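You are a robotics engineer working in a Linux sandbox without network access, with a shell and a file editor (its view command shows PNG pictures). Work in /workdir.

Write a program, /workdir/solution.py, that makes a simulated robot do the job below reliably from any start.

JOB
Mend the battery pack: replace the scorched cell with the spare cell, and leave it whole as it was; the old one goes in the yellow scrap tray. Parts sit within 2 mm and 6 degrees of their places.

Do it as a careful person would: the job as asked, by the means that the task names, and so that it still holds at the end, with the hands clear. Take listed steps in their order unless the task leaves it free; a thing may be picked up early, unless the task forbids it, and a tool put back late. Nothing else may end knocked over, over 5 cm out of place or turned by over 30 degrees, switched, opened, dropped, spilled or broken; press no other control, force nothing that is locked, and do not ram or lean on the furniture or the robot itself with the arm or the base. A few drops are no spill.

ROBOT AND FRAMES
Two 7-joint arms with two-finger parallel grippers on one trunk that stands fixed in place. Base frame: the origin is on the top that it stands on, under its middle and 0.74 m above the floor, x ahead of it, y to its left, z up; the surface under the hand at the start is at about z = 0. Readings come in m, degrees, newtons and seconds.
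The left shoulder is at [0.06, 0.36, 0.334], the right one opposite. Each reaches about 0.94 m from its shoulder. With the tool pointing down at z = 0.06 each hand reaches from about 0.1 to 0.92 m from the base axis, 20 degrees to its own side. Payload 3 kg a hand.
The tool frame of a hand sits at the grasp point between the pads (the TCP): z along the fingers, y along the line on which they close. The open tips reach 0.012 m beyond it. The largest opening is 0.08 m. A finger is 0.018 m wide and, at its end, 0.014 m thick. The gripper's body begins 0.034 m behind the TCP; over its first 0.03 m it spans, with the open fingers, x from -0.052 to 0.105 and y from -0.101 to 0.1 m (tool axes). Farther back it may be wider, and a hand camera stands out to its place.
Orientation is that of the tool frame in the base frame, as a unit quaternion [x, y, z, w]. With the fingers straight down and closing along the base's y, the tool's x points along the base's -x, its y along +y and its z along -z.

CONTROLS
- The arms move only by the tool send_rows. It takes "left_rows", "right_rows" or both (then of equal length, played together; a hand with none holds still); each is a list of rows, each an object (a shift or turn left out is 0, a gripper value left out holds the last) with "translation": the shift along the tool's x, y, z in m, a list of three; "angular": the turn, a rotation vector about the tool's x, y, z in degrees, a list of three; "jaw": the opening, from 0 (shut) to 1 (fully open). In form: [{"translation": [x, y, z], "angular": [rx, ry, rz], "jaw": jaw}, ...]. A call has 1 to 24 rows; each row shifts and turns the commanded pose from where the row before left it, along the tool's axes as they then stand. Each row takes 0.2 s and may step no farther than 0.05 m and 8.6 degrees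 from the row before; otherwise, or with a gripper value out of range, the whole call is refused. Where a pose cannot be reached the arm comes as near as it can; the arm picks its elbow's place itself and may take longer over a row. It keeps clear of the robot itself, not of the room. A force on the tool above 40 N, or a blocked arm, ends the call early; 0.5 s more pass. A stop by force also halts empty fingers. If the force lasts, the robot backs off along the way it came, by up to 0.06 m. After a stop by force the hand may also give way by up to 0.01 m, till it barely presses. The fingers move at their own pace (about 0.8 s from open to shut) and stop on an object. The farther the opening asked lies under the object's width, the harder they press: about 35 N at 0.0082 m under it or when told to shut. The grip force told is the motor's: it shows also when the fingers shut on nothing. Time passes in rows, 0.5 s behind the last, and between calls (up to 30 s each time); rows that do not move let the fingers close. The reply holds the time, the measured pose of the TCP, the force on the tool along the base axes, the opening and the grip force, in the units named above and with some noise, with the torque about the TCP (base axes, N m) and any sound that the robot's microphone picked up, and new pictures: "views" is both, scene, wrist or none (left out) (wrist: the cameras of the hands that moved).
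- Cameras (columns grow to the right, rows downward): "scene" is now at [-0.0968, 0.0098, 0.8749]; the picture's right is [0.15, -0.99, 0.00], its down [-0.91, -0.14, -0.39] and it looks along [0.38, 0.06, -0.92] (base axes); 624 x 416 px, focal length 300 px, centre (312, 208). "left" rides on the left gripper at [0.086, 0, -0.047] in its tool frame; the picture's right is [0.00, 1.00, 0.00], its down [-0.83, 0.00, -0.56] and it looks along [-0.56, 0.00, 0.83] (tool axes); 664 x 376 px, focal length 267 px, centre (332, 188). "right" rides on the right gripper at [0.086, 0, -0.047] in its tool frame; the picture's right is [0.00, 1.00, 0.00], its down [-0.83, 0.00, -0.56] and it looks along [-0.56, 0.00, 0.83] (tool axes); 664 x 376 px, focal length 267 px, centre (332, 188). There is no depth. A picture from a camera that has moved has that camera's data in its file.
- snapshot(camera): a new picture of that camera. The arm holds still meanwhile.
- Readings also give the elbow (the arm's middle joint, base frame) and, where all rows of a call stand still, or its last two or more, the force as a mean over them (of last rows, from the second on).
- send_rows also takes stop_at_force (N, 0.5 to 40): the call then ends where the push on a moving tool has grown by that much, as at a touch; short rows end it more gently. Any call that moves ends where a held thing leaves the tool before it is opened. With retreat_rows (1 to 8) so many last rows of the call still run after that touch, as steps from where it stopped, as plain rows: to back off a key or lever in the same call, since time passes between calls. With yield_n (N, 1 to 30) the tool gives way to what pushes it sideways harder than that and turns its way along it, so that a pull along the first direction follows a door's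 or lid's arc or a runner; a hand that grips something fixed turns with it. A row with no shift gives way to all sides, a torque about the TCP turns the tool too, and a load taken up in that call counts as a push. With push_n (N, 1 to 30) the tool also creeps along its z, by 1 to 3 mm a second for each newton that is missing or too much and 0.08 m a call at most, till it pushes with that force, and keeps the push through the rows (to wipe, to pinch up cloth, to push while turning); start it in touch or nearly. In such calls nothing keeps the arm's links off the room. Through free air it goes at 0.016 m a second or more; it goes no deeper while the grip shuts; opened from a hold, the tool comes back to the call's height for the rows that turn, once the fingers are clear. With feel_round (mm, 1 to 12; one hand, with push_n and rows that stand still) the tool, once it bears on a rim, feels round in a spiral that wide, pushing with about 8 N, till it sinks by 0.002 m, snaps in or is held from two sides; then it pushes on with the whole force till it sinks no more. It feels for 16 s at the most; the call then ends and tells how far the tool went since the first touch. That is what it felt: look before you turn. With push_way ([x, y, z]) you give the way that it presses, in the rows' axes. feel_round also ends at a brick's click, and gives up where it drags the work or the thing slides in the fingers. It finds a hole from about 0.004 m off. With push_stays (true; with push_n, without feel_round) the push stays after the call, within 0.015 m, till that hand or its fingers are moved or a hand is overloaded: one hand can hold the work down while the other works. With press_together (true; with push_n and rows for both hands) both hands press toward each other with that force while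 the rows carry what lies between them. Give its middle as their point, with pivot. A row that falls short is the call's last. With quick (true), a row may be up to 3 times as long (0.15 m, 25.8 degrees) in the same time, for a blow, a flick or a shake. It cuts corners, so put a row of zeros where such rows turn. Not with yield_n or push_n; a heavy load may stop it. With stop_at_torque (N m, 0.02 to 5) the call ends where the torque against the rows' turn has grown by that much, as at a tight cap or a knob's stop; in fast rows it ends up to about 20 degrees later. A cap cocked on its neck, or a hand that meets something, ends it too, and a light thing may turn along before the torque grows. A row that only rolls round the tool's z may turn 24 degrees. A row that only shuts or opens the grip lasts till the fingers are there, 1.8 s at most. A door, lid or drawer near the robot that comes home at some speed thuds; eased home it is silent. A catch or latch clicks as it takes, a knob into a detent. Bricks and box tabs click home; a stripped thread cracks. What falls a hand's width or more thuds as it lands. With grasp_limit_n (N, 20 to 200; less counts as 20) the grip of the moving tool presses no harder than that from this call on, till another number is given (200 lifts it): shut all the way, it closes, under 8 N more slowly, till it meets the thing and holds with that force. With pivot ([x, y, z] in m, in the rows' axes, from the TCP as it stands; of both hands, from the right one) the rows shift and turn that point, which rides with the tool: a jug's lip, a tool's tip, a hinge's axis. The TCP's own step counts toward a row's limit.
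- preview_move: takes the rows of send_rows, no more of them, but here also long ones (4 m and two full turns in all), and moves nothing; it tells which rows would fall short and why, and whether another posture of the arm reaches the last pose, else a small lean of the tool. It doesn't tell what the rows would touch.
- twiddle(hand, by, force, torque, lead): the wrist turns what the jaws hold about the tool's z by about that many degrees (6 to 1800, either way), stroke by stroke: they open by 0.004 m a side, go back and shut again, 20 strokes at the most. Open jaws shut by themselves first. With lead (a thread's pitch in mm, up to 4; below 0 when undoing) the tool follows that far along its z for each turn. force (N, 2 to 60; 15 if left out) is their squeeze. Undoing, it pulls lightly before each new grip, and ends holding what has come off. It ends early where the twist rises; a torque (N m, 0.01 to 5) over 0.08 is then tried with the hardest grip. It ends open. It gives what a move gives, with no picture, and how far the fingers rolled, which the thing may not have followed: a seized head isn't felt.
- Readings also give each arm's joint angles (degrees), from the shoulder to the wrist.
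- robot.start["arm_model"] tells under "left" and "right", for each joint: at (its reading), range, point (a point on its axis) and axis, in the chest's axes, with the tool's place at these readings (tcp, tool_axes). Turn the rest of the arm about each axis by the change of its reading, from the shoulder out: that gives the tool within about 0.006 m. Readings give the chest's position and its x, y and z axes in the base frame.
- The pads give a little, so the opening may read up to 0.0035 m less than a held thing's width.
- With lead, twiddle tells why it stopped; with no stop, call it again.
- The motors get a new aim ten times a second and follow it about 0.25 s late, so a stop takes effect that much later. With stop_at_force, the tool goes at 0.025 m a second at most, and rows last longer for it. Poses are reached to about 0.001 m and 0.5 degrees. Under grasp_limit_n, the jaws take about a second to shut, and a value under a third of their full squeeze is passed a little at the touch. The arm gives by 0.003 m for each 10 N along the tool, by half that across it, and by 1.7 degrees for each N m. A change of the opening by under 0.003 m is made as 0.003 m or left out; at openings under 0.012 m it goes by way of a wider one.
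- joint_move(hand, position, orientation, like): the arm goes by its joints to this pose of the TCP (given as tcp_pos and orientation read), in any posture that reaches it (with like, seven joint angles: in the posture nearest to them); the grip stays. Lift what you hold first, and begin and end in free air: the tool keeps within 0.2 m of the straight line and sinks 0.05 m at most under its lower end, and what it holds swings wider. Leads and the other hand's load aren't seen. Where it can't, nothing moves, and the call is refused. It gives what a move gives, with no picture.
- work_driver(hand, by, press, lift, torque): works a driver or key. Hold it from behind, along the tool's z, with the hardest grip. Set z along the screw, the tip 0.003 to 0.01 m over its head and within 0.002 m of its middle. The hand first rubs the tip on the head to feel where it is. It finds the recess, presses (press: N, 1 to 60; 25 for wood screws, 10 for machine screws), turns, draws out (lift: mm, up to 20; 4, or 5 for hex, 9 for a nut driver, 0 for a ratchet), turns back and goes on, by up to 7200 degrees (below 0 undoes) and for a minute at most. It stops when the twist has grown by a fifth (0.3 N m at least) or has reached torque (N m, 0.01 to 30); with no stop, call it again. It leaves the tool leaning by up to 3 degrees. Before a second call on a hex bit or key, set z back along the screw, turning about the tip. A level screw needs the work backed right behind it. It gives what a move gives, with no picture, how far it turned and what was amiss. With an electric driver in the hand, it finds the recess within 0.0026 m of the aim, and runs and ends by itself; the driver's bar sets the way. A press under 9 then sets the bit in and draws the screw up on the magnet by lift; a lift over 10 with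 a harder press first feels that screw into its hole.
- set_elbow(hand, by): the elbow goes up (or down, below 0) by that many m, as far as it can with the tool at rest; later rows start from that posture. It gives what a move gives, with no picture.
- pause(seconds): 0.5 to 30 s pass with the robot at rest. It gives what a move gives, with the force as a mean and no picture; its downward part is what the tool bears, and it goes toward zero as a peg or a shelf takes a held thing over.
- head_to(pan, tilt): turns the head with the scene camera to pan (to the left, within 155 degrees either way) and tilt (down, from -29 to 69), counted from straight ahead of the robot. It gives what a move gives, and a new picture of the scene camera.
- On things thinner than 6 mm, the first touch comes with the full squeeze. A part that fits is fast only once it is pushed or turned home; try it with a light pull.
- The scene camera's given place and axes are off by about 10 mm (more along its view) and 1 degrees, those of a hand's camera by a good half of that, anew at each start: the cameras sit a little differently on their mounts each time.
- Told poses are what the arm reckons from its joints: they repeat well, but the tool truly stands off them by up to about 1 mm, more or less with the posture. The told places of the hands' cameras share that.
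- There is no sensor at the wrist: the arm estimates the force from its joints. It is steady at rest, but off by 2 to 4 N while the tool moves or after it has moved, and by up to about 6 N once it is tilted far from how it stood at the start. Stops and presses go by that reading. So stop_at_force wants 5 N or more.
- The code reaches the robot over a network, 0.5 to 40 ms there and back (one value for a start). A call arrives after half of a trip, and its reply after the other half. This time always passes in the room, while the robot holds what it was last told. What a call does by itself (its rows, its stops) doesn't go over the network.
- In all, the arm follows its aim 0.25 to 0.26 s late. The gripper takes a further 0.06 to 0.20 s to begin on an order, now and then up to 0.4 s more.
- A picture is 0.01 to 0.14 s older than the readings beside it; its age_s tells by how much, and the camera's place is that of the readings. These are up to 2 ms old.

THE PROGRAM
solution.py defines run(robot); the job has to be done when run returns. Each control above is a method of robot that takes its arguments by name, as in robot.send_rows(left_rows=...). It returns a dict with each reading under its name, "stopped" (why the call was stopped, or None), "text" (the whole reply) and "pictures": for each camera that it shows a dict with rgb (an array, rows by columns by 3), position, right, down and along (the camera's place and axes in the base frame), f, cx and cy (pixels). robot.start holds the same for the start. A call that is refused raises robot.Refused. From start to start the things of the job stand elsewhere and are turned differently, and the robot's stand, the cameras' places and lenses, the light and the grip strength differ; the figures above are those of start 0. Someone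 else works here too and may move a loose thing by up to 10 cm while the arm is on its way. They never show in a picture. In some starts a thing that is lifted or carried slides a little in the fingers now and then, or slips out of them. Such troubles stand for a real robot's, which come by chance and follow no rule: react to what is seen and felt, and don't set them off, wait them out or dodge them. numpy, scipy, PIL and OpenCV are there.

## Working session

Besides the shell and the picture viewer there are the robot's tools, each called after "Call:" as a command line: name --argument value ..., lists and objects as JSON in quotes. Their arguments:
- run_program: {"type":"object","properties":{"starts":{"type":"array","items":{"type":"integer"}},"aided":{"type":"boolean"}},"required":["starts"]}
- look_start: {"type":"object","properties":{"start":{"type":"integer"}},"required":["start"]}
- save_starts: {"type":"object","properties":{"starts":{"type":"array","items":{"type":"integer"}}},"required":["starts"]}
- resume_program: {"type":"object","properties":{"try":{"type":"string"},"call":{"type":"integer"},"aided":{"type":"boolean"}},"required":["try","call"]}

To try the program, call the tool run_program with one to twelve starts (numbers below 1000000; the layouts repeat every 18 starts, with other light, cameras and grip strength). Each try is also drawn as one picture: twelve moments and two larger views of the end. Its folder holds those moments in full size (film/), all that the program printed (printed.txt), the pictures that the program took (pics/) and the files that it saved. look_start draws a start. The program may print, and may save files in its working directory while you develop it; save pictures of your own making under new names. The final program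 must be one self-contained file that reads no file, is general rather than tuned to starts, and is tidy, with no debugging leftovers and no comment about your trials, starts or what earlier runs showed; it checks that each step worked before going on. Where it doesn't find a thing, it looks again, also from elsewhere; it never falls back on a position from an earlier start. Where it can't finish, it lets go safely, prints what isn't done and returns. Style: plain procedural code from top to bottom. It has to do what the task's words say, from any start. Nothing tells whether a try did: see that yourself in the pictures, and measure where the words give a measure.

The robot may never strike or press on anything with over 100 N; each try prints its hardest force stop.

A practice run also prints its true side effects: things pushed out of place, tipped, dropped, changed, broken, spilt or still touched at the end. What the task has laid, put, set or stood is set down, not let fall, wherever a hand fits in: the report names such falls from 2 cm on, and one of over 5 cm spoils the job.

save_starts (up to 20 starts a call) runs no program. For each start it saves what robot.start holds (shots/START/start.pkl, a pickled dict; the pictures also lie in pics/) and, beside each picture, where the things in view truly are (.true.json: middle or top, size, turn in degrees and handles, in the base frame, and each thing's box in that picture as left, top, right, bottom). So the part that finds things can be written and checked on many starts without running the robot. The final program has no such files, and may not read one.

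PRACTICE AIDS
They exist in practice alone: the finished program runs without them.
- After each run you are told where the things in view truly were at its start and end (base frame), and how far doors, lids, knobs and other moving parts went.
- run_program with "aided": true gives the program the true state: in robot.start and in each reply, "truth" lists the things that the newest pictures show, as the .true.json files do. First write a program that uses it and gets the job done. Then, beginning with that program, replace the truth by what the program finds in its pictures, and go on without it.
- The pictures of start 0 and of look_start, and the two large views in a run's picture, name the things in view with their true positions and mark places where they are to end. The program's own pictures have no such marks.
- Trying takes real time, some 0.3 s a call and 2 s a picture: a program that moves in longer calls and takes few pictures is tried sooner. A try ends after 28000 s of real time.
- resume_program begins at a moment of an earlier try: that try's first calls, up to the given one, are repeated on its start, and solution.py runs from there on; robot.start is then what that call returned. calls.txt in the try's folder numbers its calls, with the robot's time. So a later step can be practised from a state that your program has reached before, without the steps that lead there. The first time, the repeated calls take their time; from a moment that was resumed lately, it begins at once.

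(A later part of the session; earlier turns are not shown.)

```bash
cd /workdir/src; cat c_move.py d_plan.py
```

```text
# ---------------------------------------------------------------- moving

def call(name, **arguments):
    reply = getattr(state["robot"], name)(**arguments)
    if "left_tcp_pos" in reply:
        state["reply"] = reply
    for l in reply["text"].split("\n"):  # DEBUG
        if not l.startswith(("left_", "right_", "chest", "head", "time_s", "stops so far")) and "joints allow" not in l and name != "snapshot":  # DEBUG
            log("   >>", name, l)  # DEBUG
    return reply


def reading(hand, name):
    return np.array(state["reply"][hand + "_" + name], float)


def tool(hand):
    return frame(reading(hand, "tcp_pos"), Rotation.from_quat(reading(hand, "orientation")).as_matrix())


def joints(hand):
    return reading(hand, "joint angles")


def heard(*sounds):
    lines = [line for line in state["reply"]["text"].split("\n") if "heard" in line]
    return any(sound in line for line in lines for sound in sounds)


def follow(hand, goal, shares, opening=None, **options):
    """Moves the tool along a line in rows of these shares. Tells whether it ran through without a stop."""
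    start = state["aim"][hand]
    way = goal[:3, 3] - start[:3, 3]
    turn = Rotation.from_matrix(start[:3, :3].T @ goal[:3, :3]).as_rotvec()
    rows, done = [], 0.0
    for share in np.array(shares) / np.sum(shares):
        axes = start[:3, :3] @ Rotation.from_rotvec(turn * done).as_matrix()
        rows.append({"translation": (axes.T @ way * share).tolist(), "angular": np.degrees(turn * share).tolist()})
        if opening is not None:
            rows[-1]["jaw"] = opening / 0.08
        done += share
    reply = call("send_rows", **{hand + "_rows": rows}, **options)
    short = bool(reply["stopped"]) or "out of reach" in reply["text"]
    state["aim"][hand] = tool(hand) if short else goal
    return not short


def straight(hand, goal, step=0.015, opening=None, **options):
    distance, angle = difference(state["aim"][hand], goal)
    return follow(hand, goal, [1] * int(np.clip(np.ceil(max(distance / step, angle / 4)), 1, 24)), opening, **options)


def settle(hand, goal, within=0.0004):
    """Moves the tool along a line and corrects what is left over."""
    aim = goal
    for _ in range(4):
        if not straight(hand, aim, 0.01) and state["reply"]["stopped"]:
            raise Trouble("the %s hand was stopped: %s" % (hand, state["reply"]["stopped"]))
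        distance, angle = difference(tool(hand), goal)
        if distance < within and angle < 600 * within:
            return
        aim = goal @ inverse(tool(hand)) @ state["aim"][hand]
    if distance > 0.002 or angle > 1.5:
        raise Trouble("the %s hand does not reach its place" % hand)


def lower(hand, depth, force=7.0, step=0.002):
    """Lowers the tool, ever more slowly, till it is there or touches. Tells whether it got there."""
    count = int(np.clip(np.ceil((depth - 0.002) / step), 1, 21))
    shares = [max(depth - 0.002, 0.0005) / count] * count + [0.001, 0.0005, 0.0005]
    return follow(hand, shift(z=-depth) @ state["aim"][hand], shares, stop_at_force=force)


def rise(hand, z, step=0.01):
    height = z - tool(hand)[2, 3]
    return height < 0.002 or straight(hand, shift(z=height) @ state["aim"][hand], step)


def set_opening(hand, opening, **options):
    call("send_rows", **{hand + "_rows": [{"jaw": min(opening / 0.08, 1.0)}]}, **options)
    return float(reading(hand, "width"))


def legs(hand, start, end, load, depth=0):
    """Splits a move by the joints until the tool keeps its height on each leg."""
    A, B, M = tool_at(hand, start), tool_at(hand, end), tool_at(hand, (start + end) / 2)
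    low, high = sorted((A[2, 3], B[2, 3]))
    if depth > 2 or (M[2, 3] > min(low, 0.1) - 0.004 and (not load or M[2, 3] < high + 0.008)):
        return [end]
    middle = postures(hand, at_height(M, (low + high) / 2))[:, 0]
    if not len(middle):
        return [end]
    middle = middle[np.argmin(np.linalg.norm(middle - (start + end) / 2, axis=1))]
    return legs(hand, start, middle, load, depth + 1) + legs(hand, middle, end, load, depth + 1)


def clear_legs(hand, start, end, other_q, load, wish):
    """The legs of a direct move, or None where it comes too near something or sags."""
    path = [start] + legs(hand, start, end, load)
    fine = np.vstack([np.linspace(p, q, 4 + int(abs(q - p).max() / 3)) for p, q in zip(path, path[1:])])
    z = link_frames(fine)[-1][0][:, 2]
    gap = clearance(hand, fine, other_q, load)
    gone = np.cumsum(np.append(0, abs(np.diff(fine, axis=0)).max(1)))
    need = np.minimum(wish, np.minimum(gap[0] + wish * gone / 60, gap[-1] + wish * (gone[-1] - gone) / 60) - 0.003)
    return path[1:] if z.min() > min(z[0], z[-1], 0.1) - 0.007 and (gap > need).all() else None


def waypoints(hand, start, end, other_q, load):
    """Postures in open space round the way from start to end."""
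    chance, found = state["chance"], []
    A, B = tool_at(hand, start), tool_at(hand, end)
    for _ in range(300):
        place, turn = np.clip(chance.uniform(-0.5, 1.5, 2), 0, 1)
        x, y = A[:2, 3] + place * (B[:2, 3] - A[:2, 3]) + chance.normal(0, 0.08, 2)
        low = max(min(A[2, 3], B[2, 3]), 0.055)
        z = max(low, chance.choice([low, low, low, 0.15, 0.25, 0.36]))
        heading = yaw_of(tool_at(hand, start + turn * (end - start)))
        q = posture(hand, downward(x, y, z, heading), other_q=other_q, load=load, margin=0.03)
        if q is not None:
            found.append(q[0])
    return found


def route(hand, start, end, other_q, load, direct):
    """Joint angles to pass through on a clear way from start to end, or None."""
    path = clear_legs(hand, start, end, other_q, load, 0.02) if direct else None
    if path is not None:
        return path
    nodes = np.array([start, end] + waypoints(hand, start, end, other_q, load))
    places = link_frames(nodes)[-1][0]
    for wish in (0.02, 0.006):
        cost = 0.1 + np.linalg.norm(places[:, None] - places, axis=-1) + abs(nodes[:, None] - nodes).max(-1) / 400
        cost += 5 * bool(load) * (places[:, 2] - places[:, 2].min())
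        cost[0, 1] = cost[0, 1] if direct else np.inf
        checked = {}
        while len(checked) < 400:
            length, before = dijkstra(cost, indices=0, return_predecessors=True)
            if np.isinf(length[1]):
                break
            chain = [1]
            while chain[0]:
                chain.insert(0, before[chain[0]])
            for edge in zip(chain, chain[1:]):
                if edge not in checked:
                    checked[edge] = clear_legs(hand, nodes[edge[0]], nodes[edge[1]], other_q, load, wish)
                if checked[edge] is None:
                    cost[edge] = np.inf
                    break
            else:
                return [q for edge in zip(chain, chain[1:]) for q in checked[edge]]
    return None


def go_to_joints(hand, end, goal, load=0.0):
    for attempt in range(4):
        t0 = time.process_time()  # DEBUG
        path = route(hand, joints(hand), end, joints(OTHER[hand]), load, attempt % 3 == 0)
        if path is None or len(path) > 3 or time.process_time() - t0 > 1:  # DEBUG
            log("route", hand, P(tool(hand)), P(goal), path and len(path), "%.1f cpu" % (time.process_time() - t0))  # DEBUG
        for q in path or ():
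            T = goal if q is path[-1] else tool_at(hand, q)
            before, t0 = joints(hand), state["reply"]["time_s"]  # DEBUG
            try:
                reply = call("joint_move", hand=hand, position=T[:3, 3].tolist(),
                             orientation=Rotation.from_matrix(T[:3, :3]).as_quat().tolist(), like=q.tolist())
            except state["robot"].Refused:
                log("REFUSED", hand, P(tool(hand)), P(T), before.round(), q.round(), "gaps", clearance(hand, np.linspace(before, q, 6), joints(OTHER[hand])).round(3))  # DEBUG
                break
            if reply["stopped"] or abs(joints(hand) - q).max() > 15 or state.get("verbose"):  # DEBUG
                log("jm", hand, "from", before.round(), "like", q.round(), "got", joints(hand).round(), P(tool(hand)), "other", joints(OTHER[hand]).round(), reading(hand, "force"), "gap %.3f" % clearance(hand, joints(hand), joints(OTHER[hand])), "%.1f s" % (reply["time_s"] - t0))  # DEBUG
            state["aim"][hand] = tool(hand) if reply["stopped"] else T
            if reply["stopped"]:
                raise Trouble("the %s arm was stopped: %s" % (hand, reply["stopped"]))
            if q is path[-1]:
                return
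    raise Trouble("there is no clear way for the %s hand" % hand)


def park(hand):
    if abs(joints(hand) - PARKED).max() > 15:
        rise(hand, 0.07)
        go_to_joints(hand, PARKED, tool_at(hand, PARKED))


def travel(hand, goal, drop=0.0, load=0.0, alone=True):
    """Takes the tool through free air to the goal, in a posture that can then go down by drop."""
    if alone:
        park(OTHER[hand])
    for margin in MARGINS + (0.001,):
        end = posture(hand, goal, (0.0, -drop), joints(OTHER[hand]), load, margin)
        if end is not None:
            break
    else:
        raise Trouble("the %s hand cannot reach its next place" % hand)
    distance, angle = difference(tool(hand), goal)
    if distance > 0.1 or angle > 5 or abs(joints(hand) - end[0]).max() > 25 or not straight(hand, goal):
        go_to_joints(hand, end[0], goal, load)


# ---------------------------------------------------------------- planning
# A thing's frame lies under its middle, with x along it (towards + or the red end) and z up.

HALF = {"pack": (0.13, 0.017), "cover": (0.1075, 0.017), "board": (0.075, 0.008), "spare": (0.032, 0.009),
        "scorched": (0.032, 0.009), "tray": (0.065, 0.0425)}
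HEIGHT = {"pack": 0.031, "cover": 0.023, "board": 0.007, "spare": 0.018, "scorched": 0.018, "tray": 0.025}
GRIP_HEIGHT = {"pack": 0.025, "cover": 0.017, "board": 0.0132, "spare": 0.0155, "scorched": 0.0178}
BAYS = (-0.072, 0.0, 0.072)
CELL_SEAT, BOARD_SEAT, COVER_SEAT, TRAY_FLOOR = 0.003, 0.021, 0.008, 0.004
CARRY = 0.04
HOVER = 0.085
MARGINS = (0.014, 0.008, 0.003)


def spread(T, half, gap=0.006):
    """Points all over a thing's outline on the table."""
    x, y = (np.linspace(-h, h, int(2 * h / gap) + 2) for h in half)
    return apply(T, [(a, b, 0) for a in x for b in y])


def obstacles(*but):
    things = [spread(T, HALF[name]) for name, T in state["at"].items() if name not in but]
    return np.vstack(things + [state["clutter"]])


def room(T, half, points):
    """The distance from an outline to the nearest of the points."""
    outside = np.clip(abs(apply(inverse(T), points)[:, :2]) - half, 0, None)
    return np.hypot(*outside.T).min(initial=1.0)


def grips(name, exact):
    """Tool frames, in the thing's frame, in which to hold it; exact ones suit its place in the pack."""
    alongs = {"pack": (0, 0.02, -0.02, 0.04, -0.04, 0.06, -0.06), "cover": (0, 0.02, -0.02)}.get(name, (0,) if exact else (0, 0.015, -0.015))
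    leans = (0, 10, -15) if name in ("pack", "cover") or not exact else (0,)
    return [downward(along, 0, GRIP_HEIGHT[name], heading, lean)
            for lean in leans for along in alongs for heading in (0, 180)]


def lifted(name, grasp):
    return at_height(grasp, CARRY + GRIP_HEIGHT[name])


def can_handle(hand, name, grasp):
    rises = (0.0, CARRY + GRIP_HEIGHT[name] - grasp[2, 3], HOVER - grasp[2, 3])
    return posture(hand, grasp, rises, load=HALF[name][0]) is not None


def fingers_fit(name, grasp):
    """Whether the open fingers find room on both sides of a thing."""
    points = obstacles(name, "pack" if name in state["inside"] else name)
    return room(flat(*grasp[:3, 3], yaw_of(grasp)), (0.011, HALF[name][1] + 0.023), points) > 0


def side_views(hand, name, pack, grip):
    """Poses from which a hand that holds a part sees the pack beside it."""
    end = np.sign(grip[0, 0])
    for along in (0.05, 0.0, -0.06):
        for side in (0.065, -0.065):
            view = lifted(name, pack @ shift(end * along, side) @ grip)
            if posture(hand, view, load=HALF[name][0]) is not None:
                yield view


def table_spots(name, near, gap=0.04):
    """Free places on the table for a thing, the nearest first."""
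    points = obstacles(name)
    spots = [(x, y, yaw_of(near) + turn) for x in np.arange(0.13, 0.6, 0.02) for y in np.arange(-0.44, 0.56, 0.02)
             for turn in (0, 20, -20, 45, -45, 70, -70)]
    spots.sort(key=lambda s: np.hypot(s[0] - near[0, 3], s[1] - near[1, 3]) + 0.001 * abs(s[2] - yaw_of(near)))
    for x, y, yaw in spots:
        T = flat(x, y, 0, yaw)
        if room(T, HALF[name], points) > gap:
            yield T


def tray_spots():
    places = [(along, turn) for turn in (0, 90, 30, -30, 60, -60) for along in (0, 0.018, -0.018)]
    return [state["at"]["tray"] @ flat(along, 0, TRAY_FLOOR, turn + end) for along, turn in places for end in (0, 180)]


def plan_move(name, start, goals, into_pack=False, exact=True):
    """Finds a hand, a grip and the first of the goals to which that hand can take a thing, or None."""
    hands = sorted(HANDS, key=lambda hand: np.linalg.norm(tool(hand)[:3, 3] - start[:3, 3]))
    options = [(hand, grip) for grip in grips(name, exact) for hand in hands if can_handle(hand, name, start @ grip)]
    options = [(hand, grip) for hand, grip in options if fingers_fit(name, start @ grip)] or options
    for goal in goals if options else ():
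        for hand, grip in options[:8]:
            if can_handle(hand, name, goal @ grip):
                if not into_pack or next(side_views(hand, name, state["at"]["pack"], grip), None) is not None:
                    return hand, grip, goal
    return None


def with_margins(planner, failure):
    """Plans with a wide margin round the arms first, then with narrower ones."""
    for margin in MARGINS:
        state["margin"] = margin
        plan = planner()
        if plan is not None:
            return plan
    raise Trouble(failure)


def plan_pull(pack):
    """Finds the hand and grip that hold an end of the pack, and the grip in which the other pulls the cover."""
    for along in (0, -0.015, -0.03):
        for lean in (8, 0):
            for holder in HANDS:
                for end in (flat(0, 0, 0, 0), flat(0, 0, 0, 180)):
                    hold = end @ downward(0.12, 0, 0.022, 180, lean)
                    pull = end @ downward(along, 0, GRIP_HEIGHT["pack"], 0)
                    holding = posture(holder, pack @ hold, (0.0, 0.03, HOVER - hold[2, 3]))
                    if holding is None:
                        continue
                    pulling = posture(OTHER[holder], pack @ pull, (0.0, 0.015, 0.04), holding[0])
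                    if pulling is not None and clearance(holder, holding, pulling[1]).min() > state["margin"]:
                        return holder, hold, pull
    return None


def workable(pack):
    """Whether the hands can do all their work on the pack where it lies."""
    def served(name, place):
        return any(can_handle(hand, name, pack @ place @ grip)
                   and next(side_views(hand, name, pack, grip), None) is not None
                   for hand in HANDS for grip in grips(name, True)[:2])
    return (served("cover", shift(z=COVER_SEAT)) and all(served("spare", shift(bay, 0, CELL_SEAT)) for bay in BAYS)
            and plan_pull(pack) is not None)


def work_spots(near):
    points, spare = obstacles("pack"), spread(state["at"]["spare"], HALF["spare"])
    for T in table_spots("pack", near, 0.015):
        if (0.18 < T[0, 3] < 0.4 and abs(T[1, 3]) < 0.2 and room(T, (0.13, 0.05), points) > 0.003
                and room(T, HALF["pack"], spare) > 0.035 and workable(T)):
            yield T
```

```bash
cd /workdir/src; cat e_stub.py f_job.py
```

```text
# ---------------------------------------------------------------- seeing (aided stand-in)
TRUE = {"pack": "battery pack shell", "cover": "pack cover", "board": "protection board", "spare": "spare cell",
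        "scorched": "scorched cell", "tray": "scrap"}


def log(*a):
    line = " ".join(map(str, ("[%6.1f]" % state["reply"]["time_s"],) + a))
    open("log.txt", "a").write(line + "\n")
    if any(w in line for w in ("TROUBLE", "CRASH", "DONE", "FAILED", "MOVED", "SLID", "REFUSED", "scorched at")):
        state.setdefault("summary", []).append(line[:110] if "CRASH" not in line else line[-300:])


def P(T):
    return "(%.4f %.4f %.4f %.1f)" % (*T[:3, 3], wrap(yaw_of(T)))


def true_frame(t):
    if "top" in t and "centre" not in t:
        return flat(t["top"][0], t["top"][1], 0, t["yaw"])
    return flat(t["centre"][0], t["centre"][1], t["centre"][2] - t["size"][2] / 2, t["yaw"])


def picture(camera, tag=""):
    reply = call("snapshot", camera=camera)
    pic = reply["pictures"][camera]
    pic["truth"] = {t["name"]: t for t in reply["truth"] if t["name"] != "leaflet" or t["centre"][1] > -0.4}
    pic["all"] = reply["truth"]
    state.setdefault("shots", []).append(dict(camera=camera, tag=tag, truth=reply["truth"],
        cam={k: pic[k] for k in ("position", "right", "down", "along", "f", "cx", "cy")},
        tool={h: tool(h) for h in HANDS}, joints={h: joints(h) for h in HANDS},
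        width={h: float(reading(h, "width")) for h in HANDS}, held=dict(state["held"]), inside=dict(state["inside"]),
        time=state["reply"]["time_s"]))
    return pic


def survey():
    for hand in HANDS:
        park(hand)
    pic = picture("scene", "survey")
    T = pic["truth"]
    if not state["at"]:
        T = {**{t["name"]: t for t in state["robot"].start["truth"] if t["name"] != "leaflet" or t["centre"][1] > -0.4}, **T}
        state["fixed"] = {n: T[n] for n in ("leaflet", "spare cell rest") if n in T}
    T = {**state["fixed"], **T}
    pic["all"] = list(pic["all"]) + list(state["fixed"].values())
    if "leaflet" in T:
        state["leaflet"] = at_height(true_frame(T["leaflet"]), 0) @ shift(y=-0.0965)
    state["clutter"] = np.vstack([spread(true_frame(t), np.array(t["size"][:2]) / 2, 0.01) for t in pic["all"]
                                  if t["name"] not in list(TRUE.values()) + ["yellow scrap tray", "lithium cell"]]
                                 + [spread(flat(0.278, -0.165, 0, 90), (0.09, 0.018))] * ("spare cell rest" not in T))
    for name in TRUE:
        if name not in state["inside"] and name not in state["held"].values() and TRUE[name] in T:
            state["at"][name] = true_frame(T[TRUE[name]])
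    log("survey", {n: P(F) for n, F in state["at"].items()})


def measure(name, pic):
    name = "pack" if name in state["inside"] else name
    if TRUE[name] not in pic["truth"]:
        if name == "pack" and "pack cover" in pic["truth"] and "cover" in state["inside"]:
            state["at"][name] = true_frame(pic["truth"]["pack cover"]) @ shift(z=-0.008)
            return
        log("not in the truth", name)
        return
    new = true_frame(pic["truth"][TRUE[name]])
    if difference(new, state["at"][name])[0] > 0.003:
        log("MOVED", name, P(state["at"][name]), "->", P(new))
    state["at"][name] = new


def held_pose(hand, name, pic):
    t = pic["truth"].get(TRUE[name]) or pic["truth"].get("pack cover" if name == "pack" else "")
    if t is None:
        log("held thing not in the truth", name)
        return state["in hand"]
    H = inverse(tool(hand)) @ true_frame(t)
    if t["name"] != TRUE[name]:
        H = H @ shift(z=-0.008)
    G, old = inverse(H), inverse(state["in hand"])
    log("in hand", name, P(G), "was", P(old), "tilt", t["tilt"], t["foot_top_z"], "SLID" * bool(difference(G, old)[0] > 0.0018))
    return inverse(frame([G[0, 3], 0, G[2, 3]], old[:3, :3]))


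def find_scorched(hand):
    pic = picture(hand, "bays")
    s = apply(inverse(state["at"]["pack"]), pic["truth"]["scorched cell"]["centre"])[0]
    log("scorched at", round(s, 3))
    return min(BAYS, key=lambda bay: abs(bay - s))


def seated(hand, name, place):
    pic = picture(hand, "check " + name)
    measure("pack", pic)
    t = pic["truth"].get(TRUE[name])
    if t is None:
        log("check: not in the truth", name)
        return True
    D = inverse(state["at"]["pack"] @ place) @ true_frame(t)
    log("check", name, P(D), "tilt", t["tilt"], t["foot_top_z"])
    return np.linalg.norm(D[:3, 3]) < 0.0025


def calibrate():
    pack = state["at"]["pack"]
    for hand in HANDS:
        count = 0
        for heading, z, back in ((0, 0.11, 0.05), (90, 0.13, 0.0), (180, 0.11, 0.05), (270, 0.09, 0.0), (45, 0.16, 0.02), (225, 0.16, 0.02), (135, 0.13, 0.04), (315, 0.13, 0.04)):
            view = pack @ downward(0, 0, z, heading) @ shift(x=back)
            if count < 5 and posture(hand, view) is not None:
                try:
                    travel(hand, view)
                except Trouble as trouble:
                    log("calibration", trouble)
                    continue
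                measure("pack", picture(hand, "calibrate"))
                count += 1
        log("calibration views", hand, count)


# ---------------------------------------------------------------- handling

WIDTH = {"pack": 0.034, "cover": 0.034, "board": 0.016, "spare": 0.018, "scorched": 0.018}
OVER_THE_WALLS = 0.0208


def where(name):
    if name in state["inside"]:
        return state["at"]["pack"] @ state["inside"][name]
    return state["at"][name]


def holds(hand, name):
    return -0.003 < float(reading(hand, "width")) - WIDTH[name] < 0.0015


def check_hold(hand, name):
    if not holds(hand, name):
        raise Trouble("the %s is not in the %s hand" % (name, hand))


def look_from_above(hand, name, grip, alone=True):
    """Hovers over a thing till the hand's camera finds it where it is expected."""
    for _ in range(4):
        expected = where(name)
        travel(hand, at_height(expected @ grip, HOVER), HOVER - (expected @ grip)[2, 3], alone=alone)
        measure(name, picture(hand, "above " + name))
        distance, angle = difference(expected, where(name))
        if distance < 0.012 and angle < 8:
            return
    raise Trouble("the %s does not stay in one place" % name)


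def take_hold(hand, name, grasp):
    top = HEIGHT["pack"] + 0.017
    settle(hand, at_height(grasp, top), 0.0008)
    if not lower(hand, top - grasp[2, 3], 8.0, 0.003) and tool(hand)[2, 3] > grasp[2, 3] + 0.002:
        raise Trouble("the %s hand met something over the %s" % (hand, name))
    set_opening(hand, 0.0)
    log("grip", hand, name, reading(hand, "width"), reading(hand, "grasp_force"), reading(hand, "force"), P(tool(hand)))
    check_hold(hand, name)


def lift(hand, name):
    state["held"][hand] = name
    state["inside"].pop(name, None)
    state["at"][name] = tool(hand) @ state["in hand"]
    z = tool(hand)[2, 3] + CARRY - state["at"][name][2, 3]
    if not rise(hand, z, 0.005):
        raise Trouble("the %s could not be lifted: %s" % (name, state["reply"]["stopped"]))
    check_hold(hand, name)


def pick(hand, name, grip):
    set_opening(hand, WIDTH[name] + 0.014)
    look_from_above(hand, name, grip)
    grasp = where(name) @ grip
    if name in state["inside"]:
        grasp = at_height(grasp, max(grasp[2, 3], state["at"]["pack"][2, 3] + OVER_THE_WALLS))
    take_hold(hand, name, grasp)
    state["in hand"] = inverse(tool(hand)) @ where(name)
    lift(hand, name)


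def carry(hand, name, goal):
    """Carries the held thing to above the tool pose, and looks how it sits in the fingers there."""
    z = CARRY + inverse(state["in hand"])[2, 3]
    travel(hand, at_height(goal, z), z - goal[2, 3], HALF[name][0])
    check_hold(hand, name)
    shot = picture(hand, "carry " + name)
    state["in hand"] = held_pose(hand, name, shot)
    return shot


def let_go(hand, name):
    state["at"][name] = tool(hand) @ state["in hand"]
    state["held"].pop(hand, None)
    set_opening(hand, WIDTH[name] + 0.014)
    rise(hand, HOVER)


def set_down(hand, name, goal):
    carry(hand, name, goal @ inverse(state["in hand"]))
    grasp = goal @ inverse(state["in hand"])
    grasp = at_height(grasp, max(grasp[2, 3], goal[2, 3] + 0.013))
    settle(hand, shift(z=CARRY - goal[2, 3]) @ grasp, 0.002)
    lower(hand, CARRY - goal[2, 3], step=0.003)
    check_hold(hand, name)
    log("set down", name, P(tool(hand)), "goal", P(grasp), reading(hand, "force"), state["reply"]["stopped"])
    if tool(hand)[2, 3] > grasp[2, 3] + 0.004:
        rise(hand, CARRY + grasp[2, 3])
        raise Trouble("the %s met something on the way down" % name)
    let_go(hand, name)


def put_in(hand, name, place):
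    """Lowers the held part onto its place in the pack, and keeps hold of it."""
    for _ in range(3):
        for _ in range(3):
            expected = state["at"]["pack"]
            view = next(side_views(hand, name, expected, inverse(state["in hand"])), None)
            if view is None:
                raise Trouble("the %s hand has no view of the pack" % hand)
            measure("pack", carry(hand, name, view))
            if difference(expected, state["at"]["pack"])[0] < 0.012:
                break
        goal = state["at"]["pack"] @ place
        carry(hand, name, goal @ inverse(state["in hand"]))
        grasp = goal @ inverse(state["in hand"])
        grasp = at_height(grasp, max(grasp[2, 3], state["at"]["pack"][2, 3] + OVER_THE_WALLS))
        depth = HEIGHT["pack"] + 0.003 - place[2, 3] if name != "spare" else 0.026
        settle(hand, shift(z=depth) @ grasp)
        lower(hand, depth)
        left = tool(hand)[2, 3] - grasp[2, 3]
        log("put in", name, P(tool(hand)), "goal", P(grasp), reading(hand, "force"), state["reply"]["stopped"], heard("click"))
        check_hold(hand, name)
        if left < (0.004 if name == "cover" else 0.0015):
            return
        rise(hand, grasp[2, 3] + CARRY - place[2, 3], 0.005)
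    raise Trouble("the %s does not go into its place" % name)


def fit(hand, name, place):
    put_in(hand, name, place)
    if name == "cover":
        for _ in range(8):
            follow(hand, shift(z=-0.001) @ state["aim"][hand], [1, 1])
            log("press", P(tool(hand)), reading(hand, "force"), [l for l in state["reply"]["text"].split("\n") if "heard" in l])
            if heard("click", "snap"):
                break
        follow(hand, tool(hand), [1, 1, 1])
    let_go(hand, name)
    if not seated(hand, name, place):
        raise Trouble("the %s does not sit right" % name)
    state["inside"][name] = place
    del state["at"][name]


def move_aside(name, spots, exact=True):
    start = where(name)
    hand, grip, goal = with_margins(lambda: plan_move(name, start, spots(), exact=exact),
                                    "no hand can take the %s to a free place" % name)
    log("move", name, hand, P(grip), "to", P(goal), state["margin"])
    pick(hand, name, grip)
    set_down(hand, name, goal)


def move_in(name, place):
    goal = state["at"]["pack"] @ place
    for state["margin"] in MARGINS:
        plan = plan_move(name, where(name), [goal], True)
        if plan:
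            break
    else:
        move_aside(name, lambda: (T for T in table_spots(name, goal) if plan_move(name, T, [goal], True)), False)
        return move_in(name, place)
    hand, grip, _ = plan
    log("move in", name, hand, P(grip), state["margin"])
    pick(hand, name, grip)
    fit(hand, name, place)


# ---------------------------------------------------------------- the job

def make_room():
    state["margin"] = MARGINS[1]
    if not workable(state["at"]["pack"]):
        state.setdefault("home", state["at"]["pack"])
        move_aside("pack", lambda: work_spots(state["at"]["pack"]))


def take_cover_off():
    if "cover" not in state["inside"]:
        return
    make_room()
    holder, hold, pull = with_margins(lambda: plan_pull(state["at"]["pack"]), "the hands cannot both reach the pack")
    puller = OTHER[holder]
    log("pull", holder, P(hold), P(pull), state["margin"])
    for hand in HANDS:
        set_opening(hand, WIDTH["pack"] + 0.018)
    look_from_above(holder, "pack", hold)
    take_hold(holder, "pack", state["at"]["pack"] @ hold)
    travel(puller, at_height(state["at"]["pack"] @ pull, 0.065), 0.04, alone=False)
    measure("pack", picture(puller, "pull"))
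    take_hold(puller, "pack", state["at"]["pack"] @ pull)
    state["in hand"] = inverse(tool(puller)) @ where("cover")
    for _ in range(6):
        follow(puller, shift(z=0.003) @ state["aim"][puller], [1, 1])
        log("pulling", P(tool(puller)), reading(puller, "force"), reading(holder, "force"), heard("pop"))
        if heard("pop"):
            break
    else:
        follow(puller, shift(z=-0.018) @ state["aim"][puller], [1] * 8)
        raise Trouble("the cover does not come off")
    state["held"][puller] = "cover"
    del state["inside"]["cover"]
    set_opening(holder, WIDTH["pack"] + 0.014)
    rise(holder, HOVER)
    park(holder)
    lift(puller, "cover")
    put_aside(puller)


def put_aside(hand):
    name, grip = state["held"][hand], inverse(state["in hand"])
    near = tool(hand) @ state["in hand"]
    goal = with_margins(lambda: next((T for T in table_spots(name, near) if can_handle(hand, name, T @ grip)), None),
                        "there is no free place for the %s" % name)
    set_down(hand, name, goal)


def take_board_off():
    if "board" in state["inside"]:
        move_aside("board", lambda: table_spots("board", where("board")))


def scrap_old_cell():
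    if "bay" not in state:
        hand, grip, _ = with_margins(lambda: plan_move("spare", state["at"]["pack"], [state["at"]["pack"]]), "no view")
        look_from_above(hand, "pack", grip)
        state["bay"] = state["inside"]["scorched"] = shift(find_scorched(hand), 0, CELL_SEAT)
    for state["margin"] in MARGINS:
        plan = plan_move("scorched", where("scorched"), tray_spots())
        if plan:
            break
    else:
        move_aside("scorched", lambda: (T for T in table_spots("scorched", where("scorched"))
                                        if plan_move("scorched", T, tray_spots())))
        return scrap_old_cell()
    hand, grip, goal = plan
    log("scrap", hand, P(grip), P(goal), state["margin"])
    pick(hand, "scorched", grip)
    for _ in range(3):
        expected = state["at"]["tray"]
        measure("tray", carry(hand, "scorched", goal @ grip))
        goal = with_margins(lambda: next((T for T in tray_spots() if can_handle(hand, "scorched", T @ grip)), None),
                            "the %s hand does not reach the tray" % hand)
        if difference(expected, state["at"]["tray"])[0] < 0.012:
            break
    set_down(hand, "scorched", goal)
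    picture(hand, "in tray")


def put_spare_in():
    move_in("spare", state["bay"])


def put_board_on():
    move_in("board", shift(z=BOARD_SEAT))


def put_cover_on():
    move_in("cover", shift(z=COVER_SEAT))


def put_pack_back():
    if "home" in state:
        home = state["home"]
        move_aside("pack", lambda: [home] * int(room(home, HALF["pack"], obstacles("pack")) > 0.005))


def recover():
    for hand in HANDS:
        name = state["held"].get(hand)
        if name and holds(hand, name):
            put_aside(hand)
        else:
            state["held"].pop(hand, None)
            set_opening(hand, max(0.03, float(reading(hand, "width")) + 0.014))
            rise(hand, HOVER)
            if name:
                picture(hand, "lost " + name)
    survey()


def run(robot):
    state.clear()
    state.update(robot=robot, reply=robot.start, margin=MARGINS[0], at={}, held={}, chance=np.random.default_rng(0))
    state["inside"] = {"cover": shift(z=COVER_SEAT), "board": shift(z=BOARD_SEAT)}
    state["aim"] = {hand: tool(hand) for hand in HANDS}
    try:
        for hand in HANDS:
            rise(hand, 0.34, 0.03)
        survey()
        calibrate()
        for step in (take_cover_off, take_board_off, scrap_old_cell, put_spare_in, put_board_on, put_cover_on,
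                     put_pack_back):
            for attempt in range(4):
                try:
                    log("STEP", step.__name__)
                    step()
                    break
                except Trouble as trouble:
                    log("TROUBLE", trouble)
                    recover()
            else:
                log("FAILED")
                return
        survey()
        log("DONE")
    except Exception:
        import traceback
        log("CRASH", traceback.format_exc())
    finally:
        print(" | ".join(state.get("summary", []))[-700:])
        import pickle
        pickle.dump(state.get("shots"), open("shots.pkl", "wb"))
```

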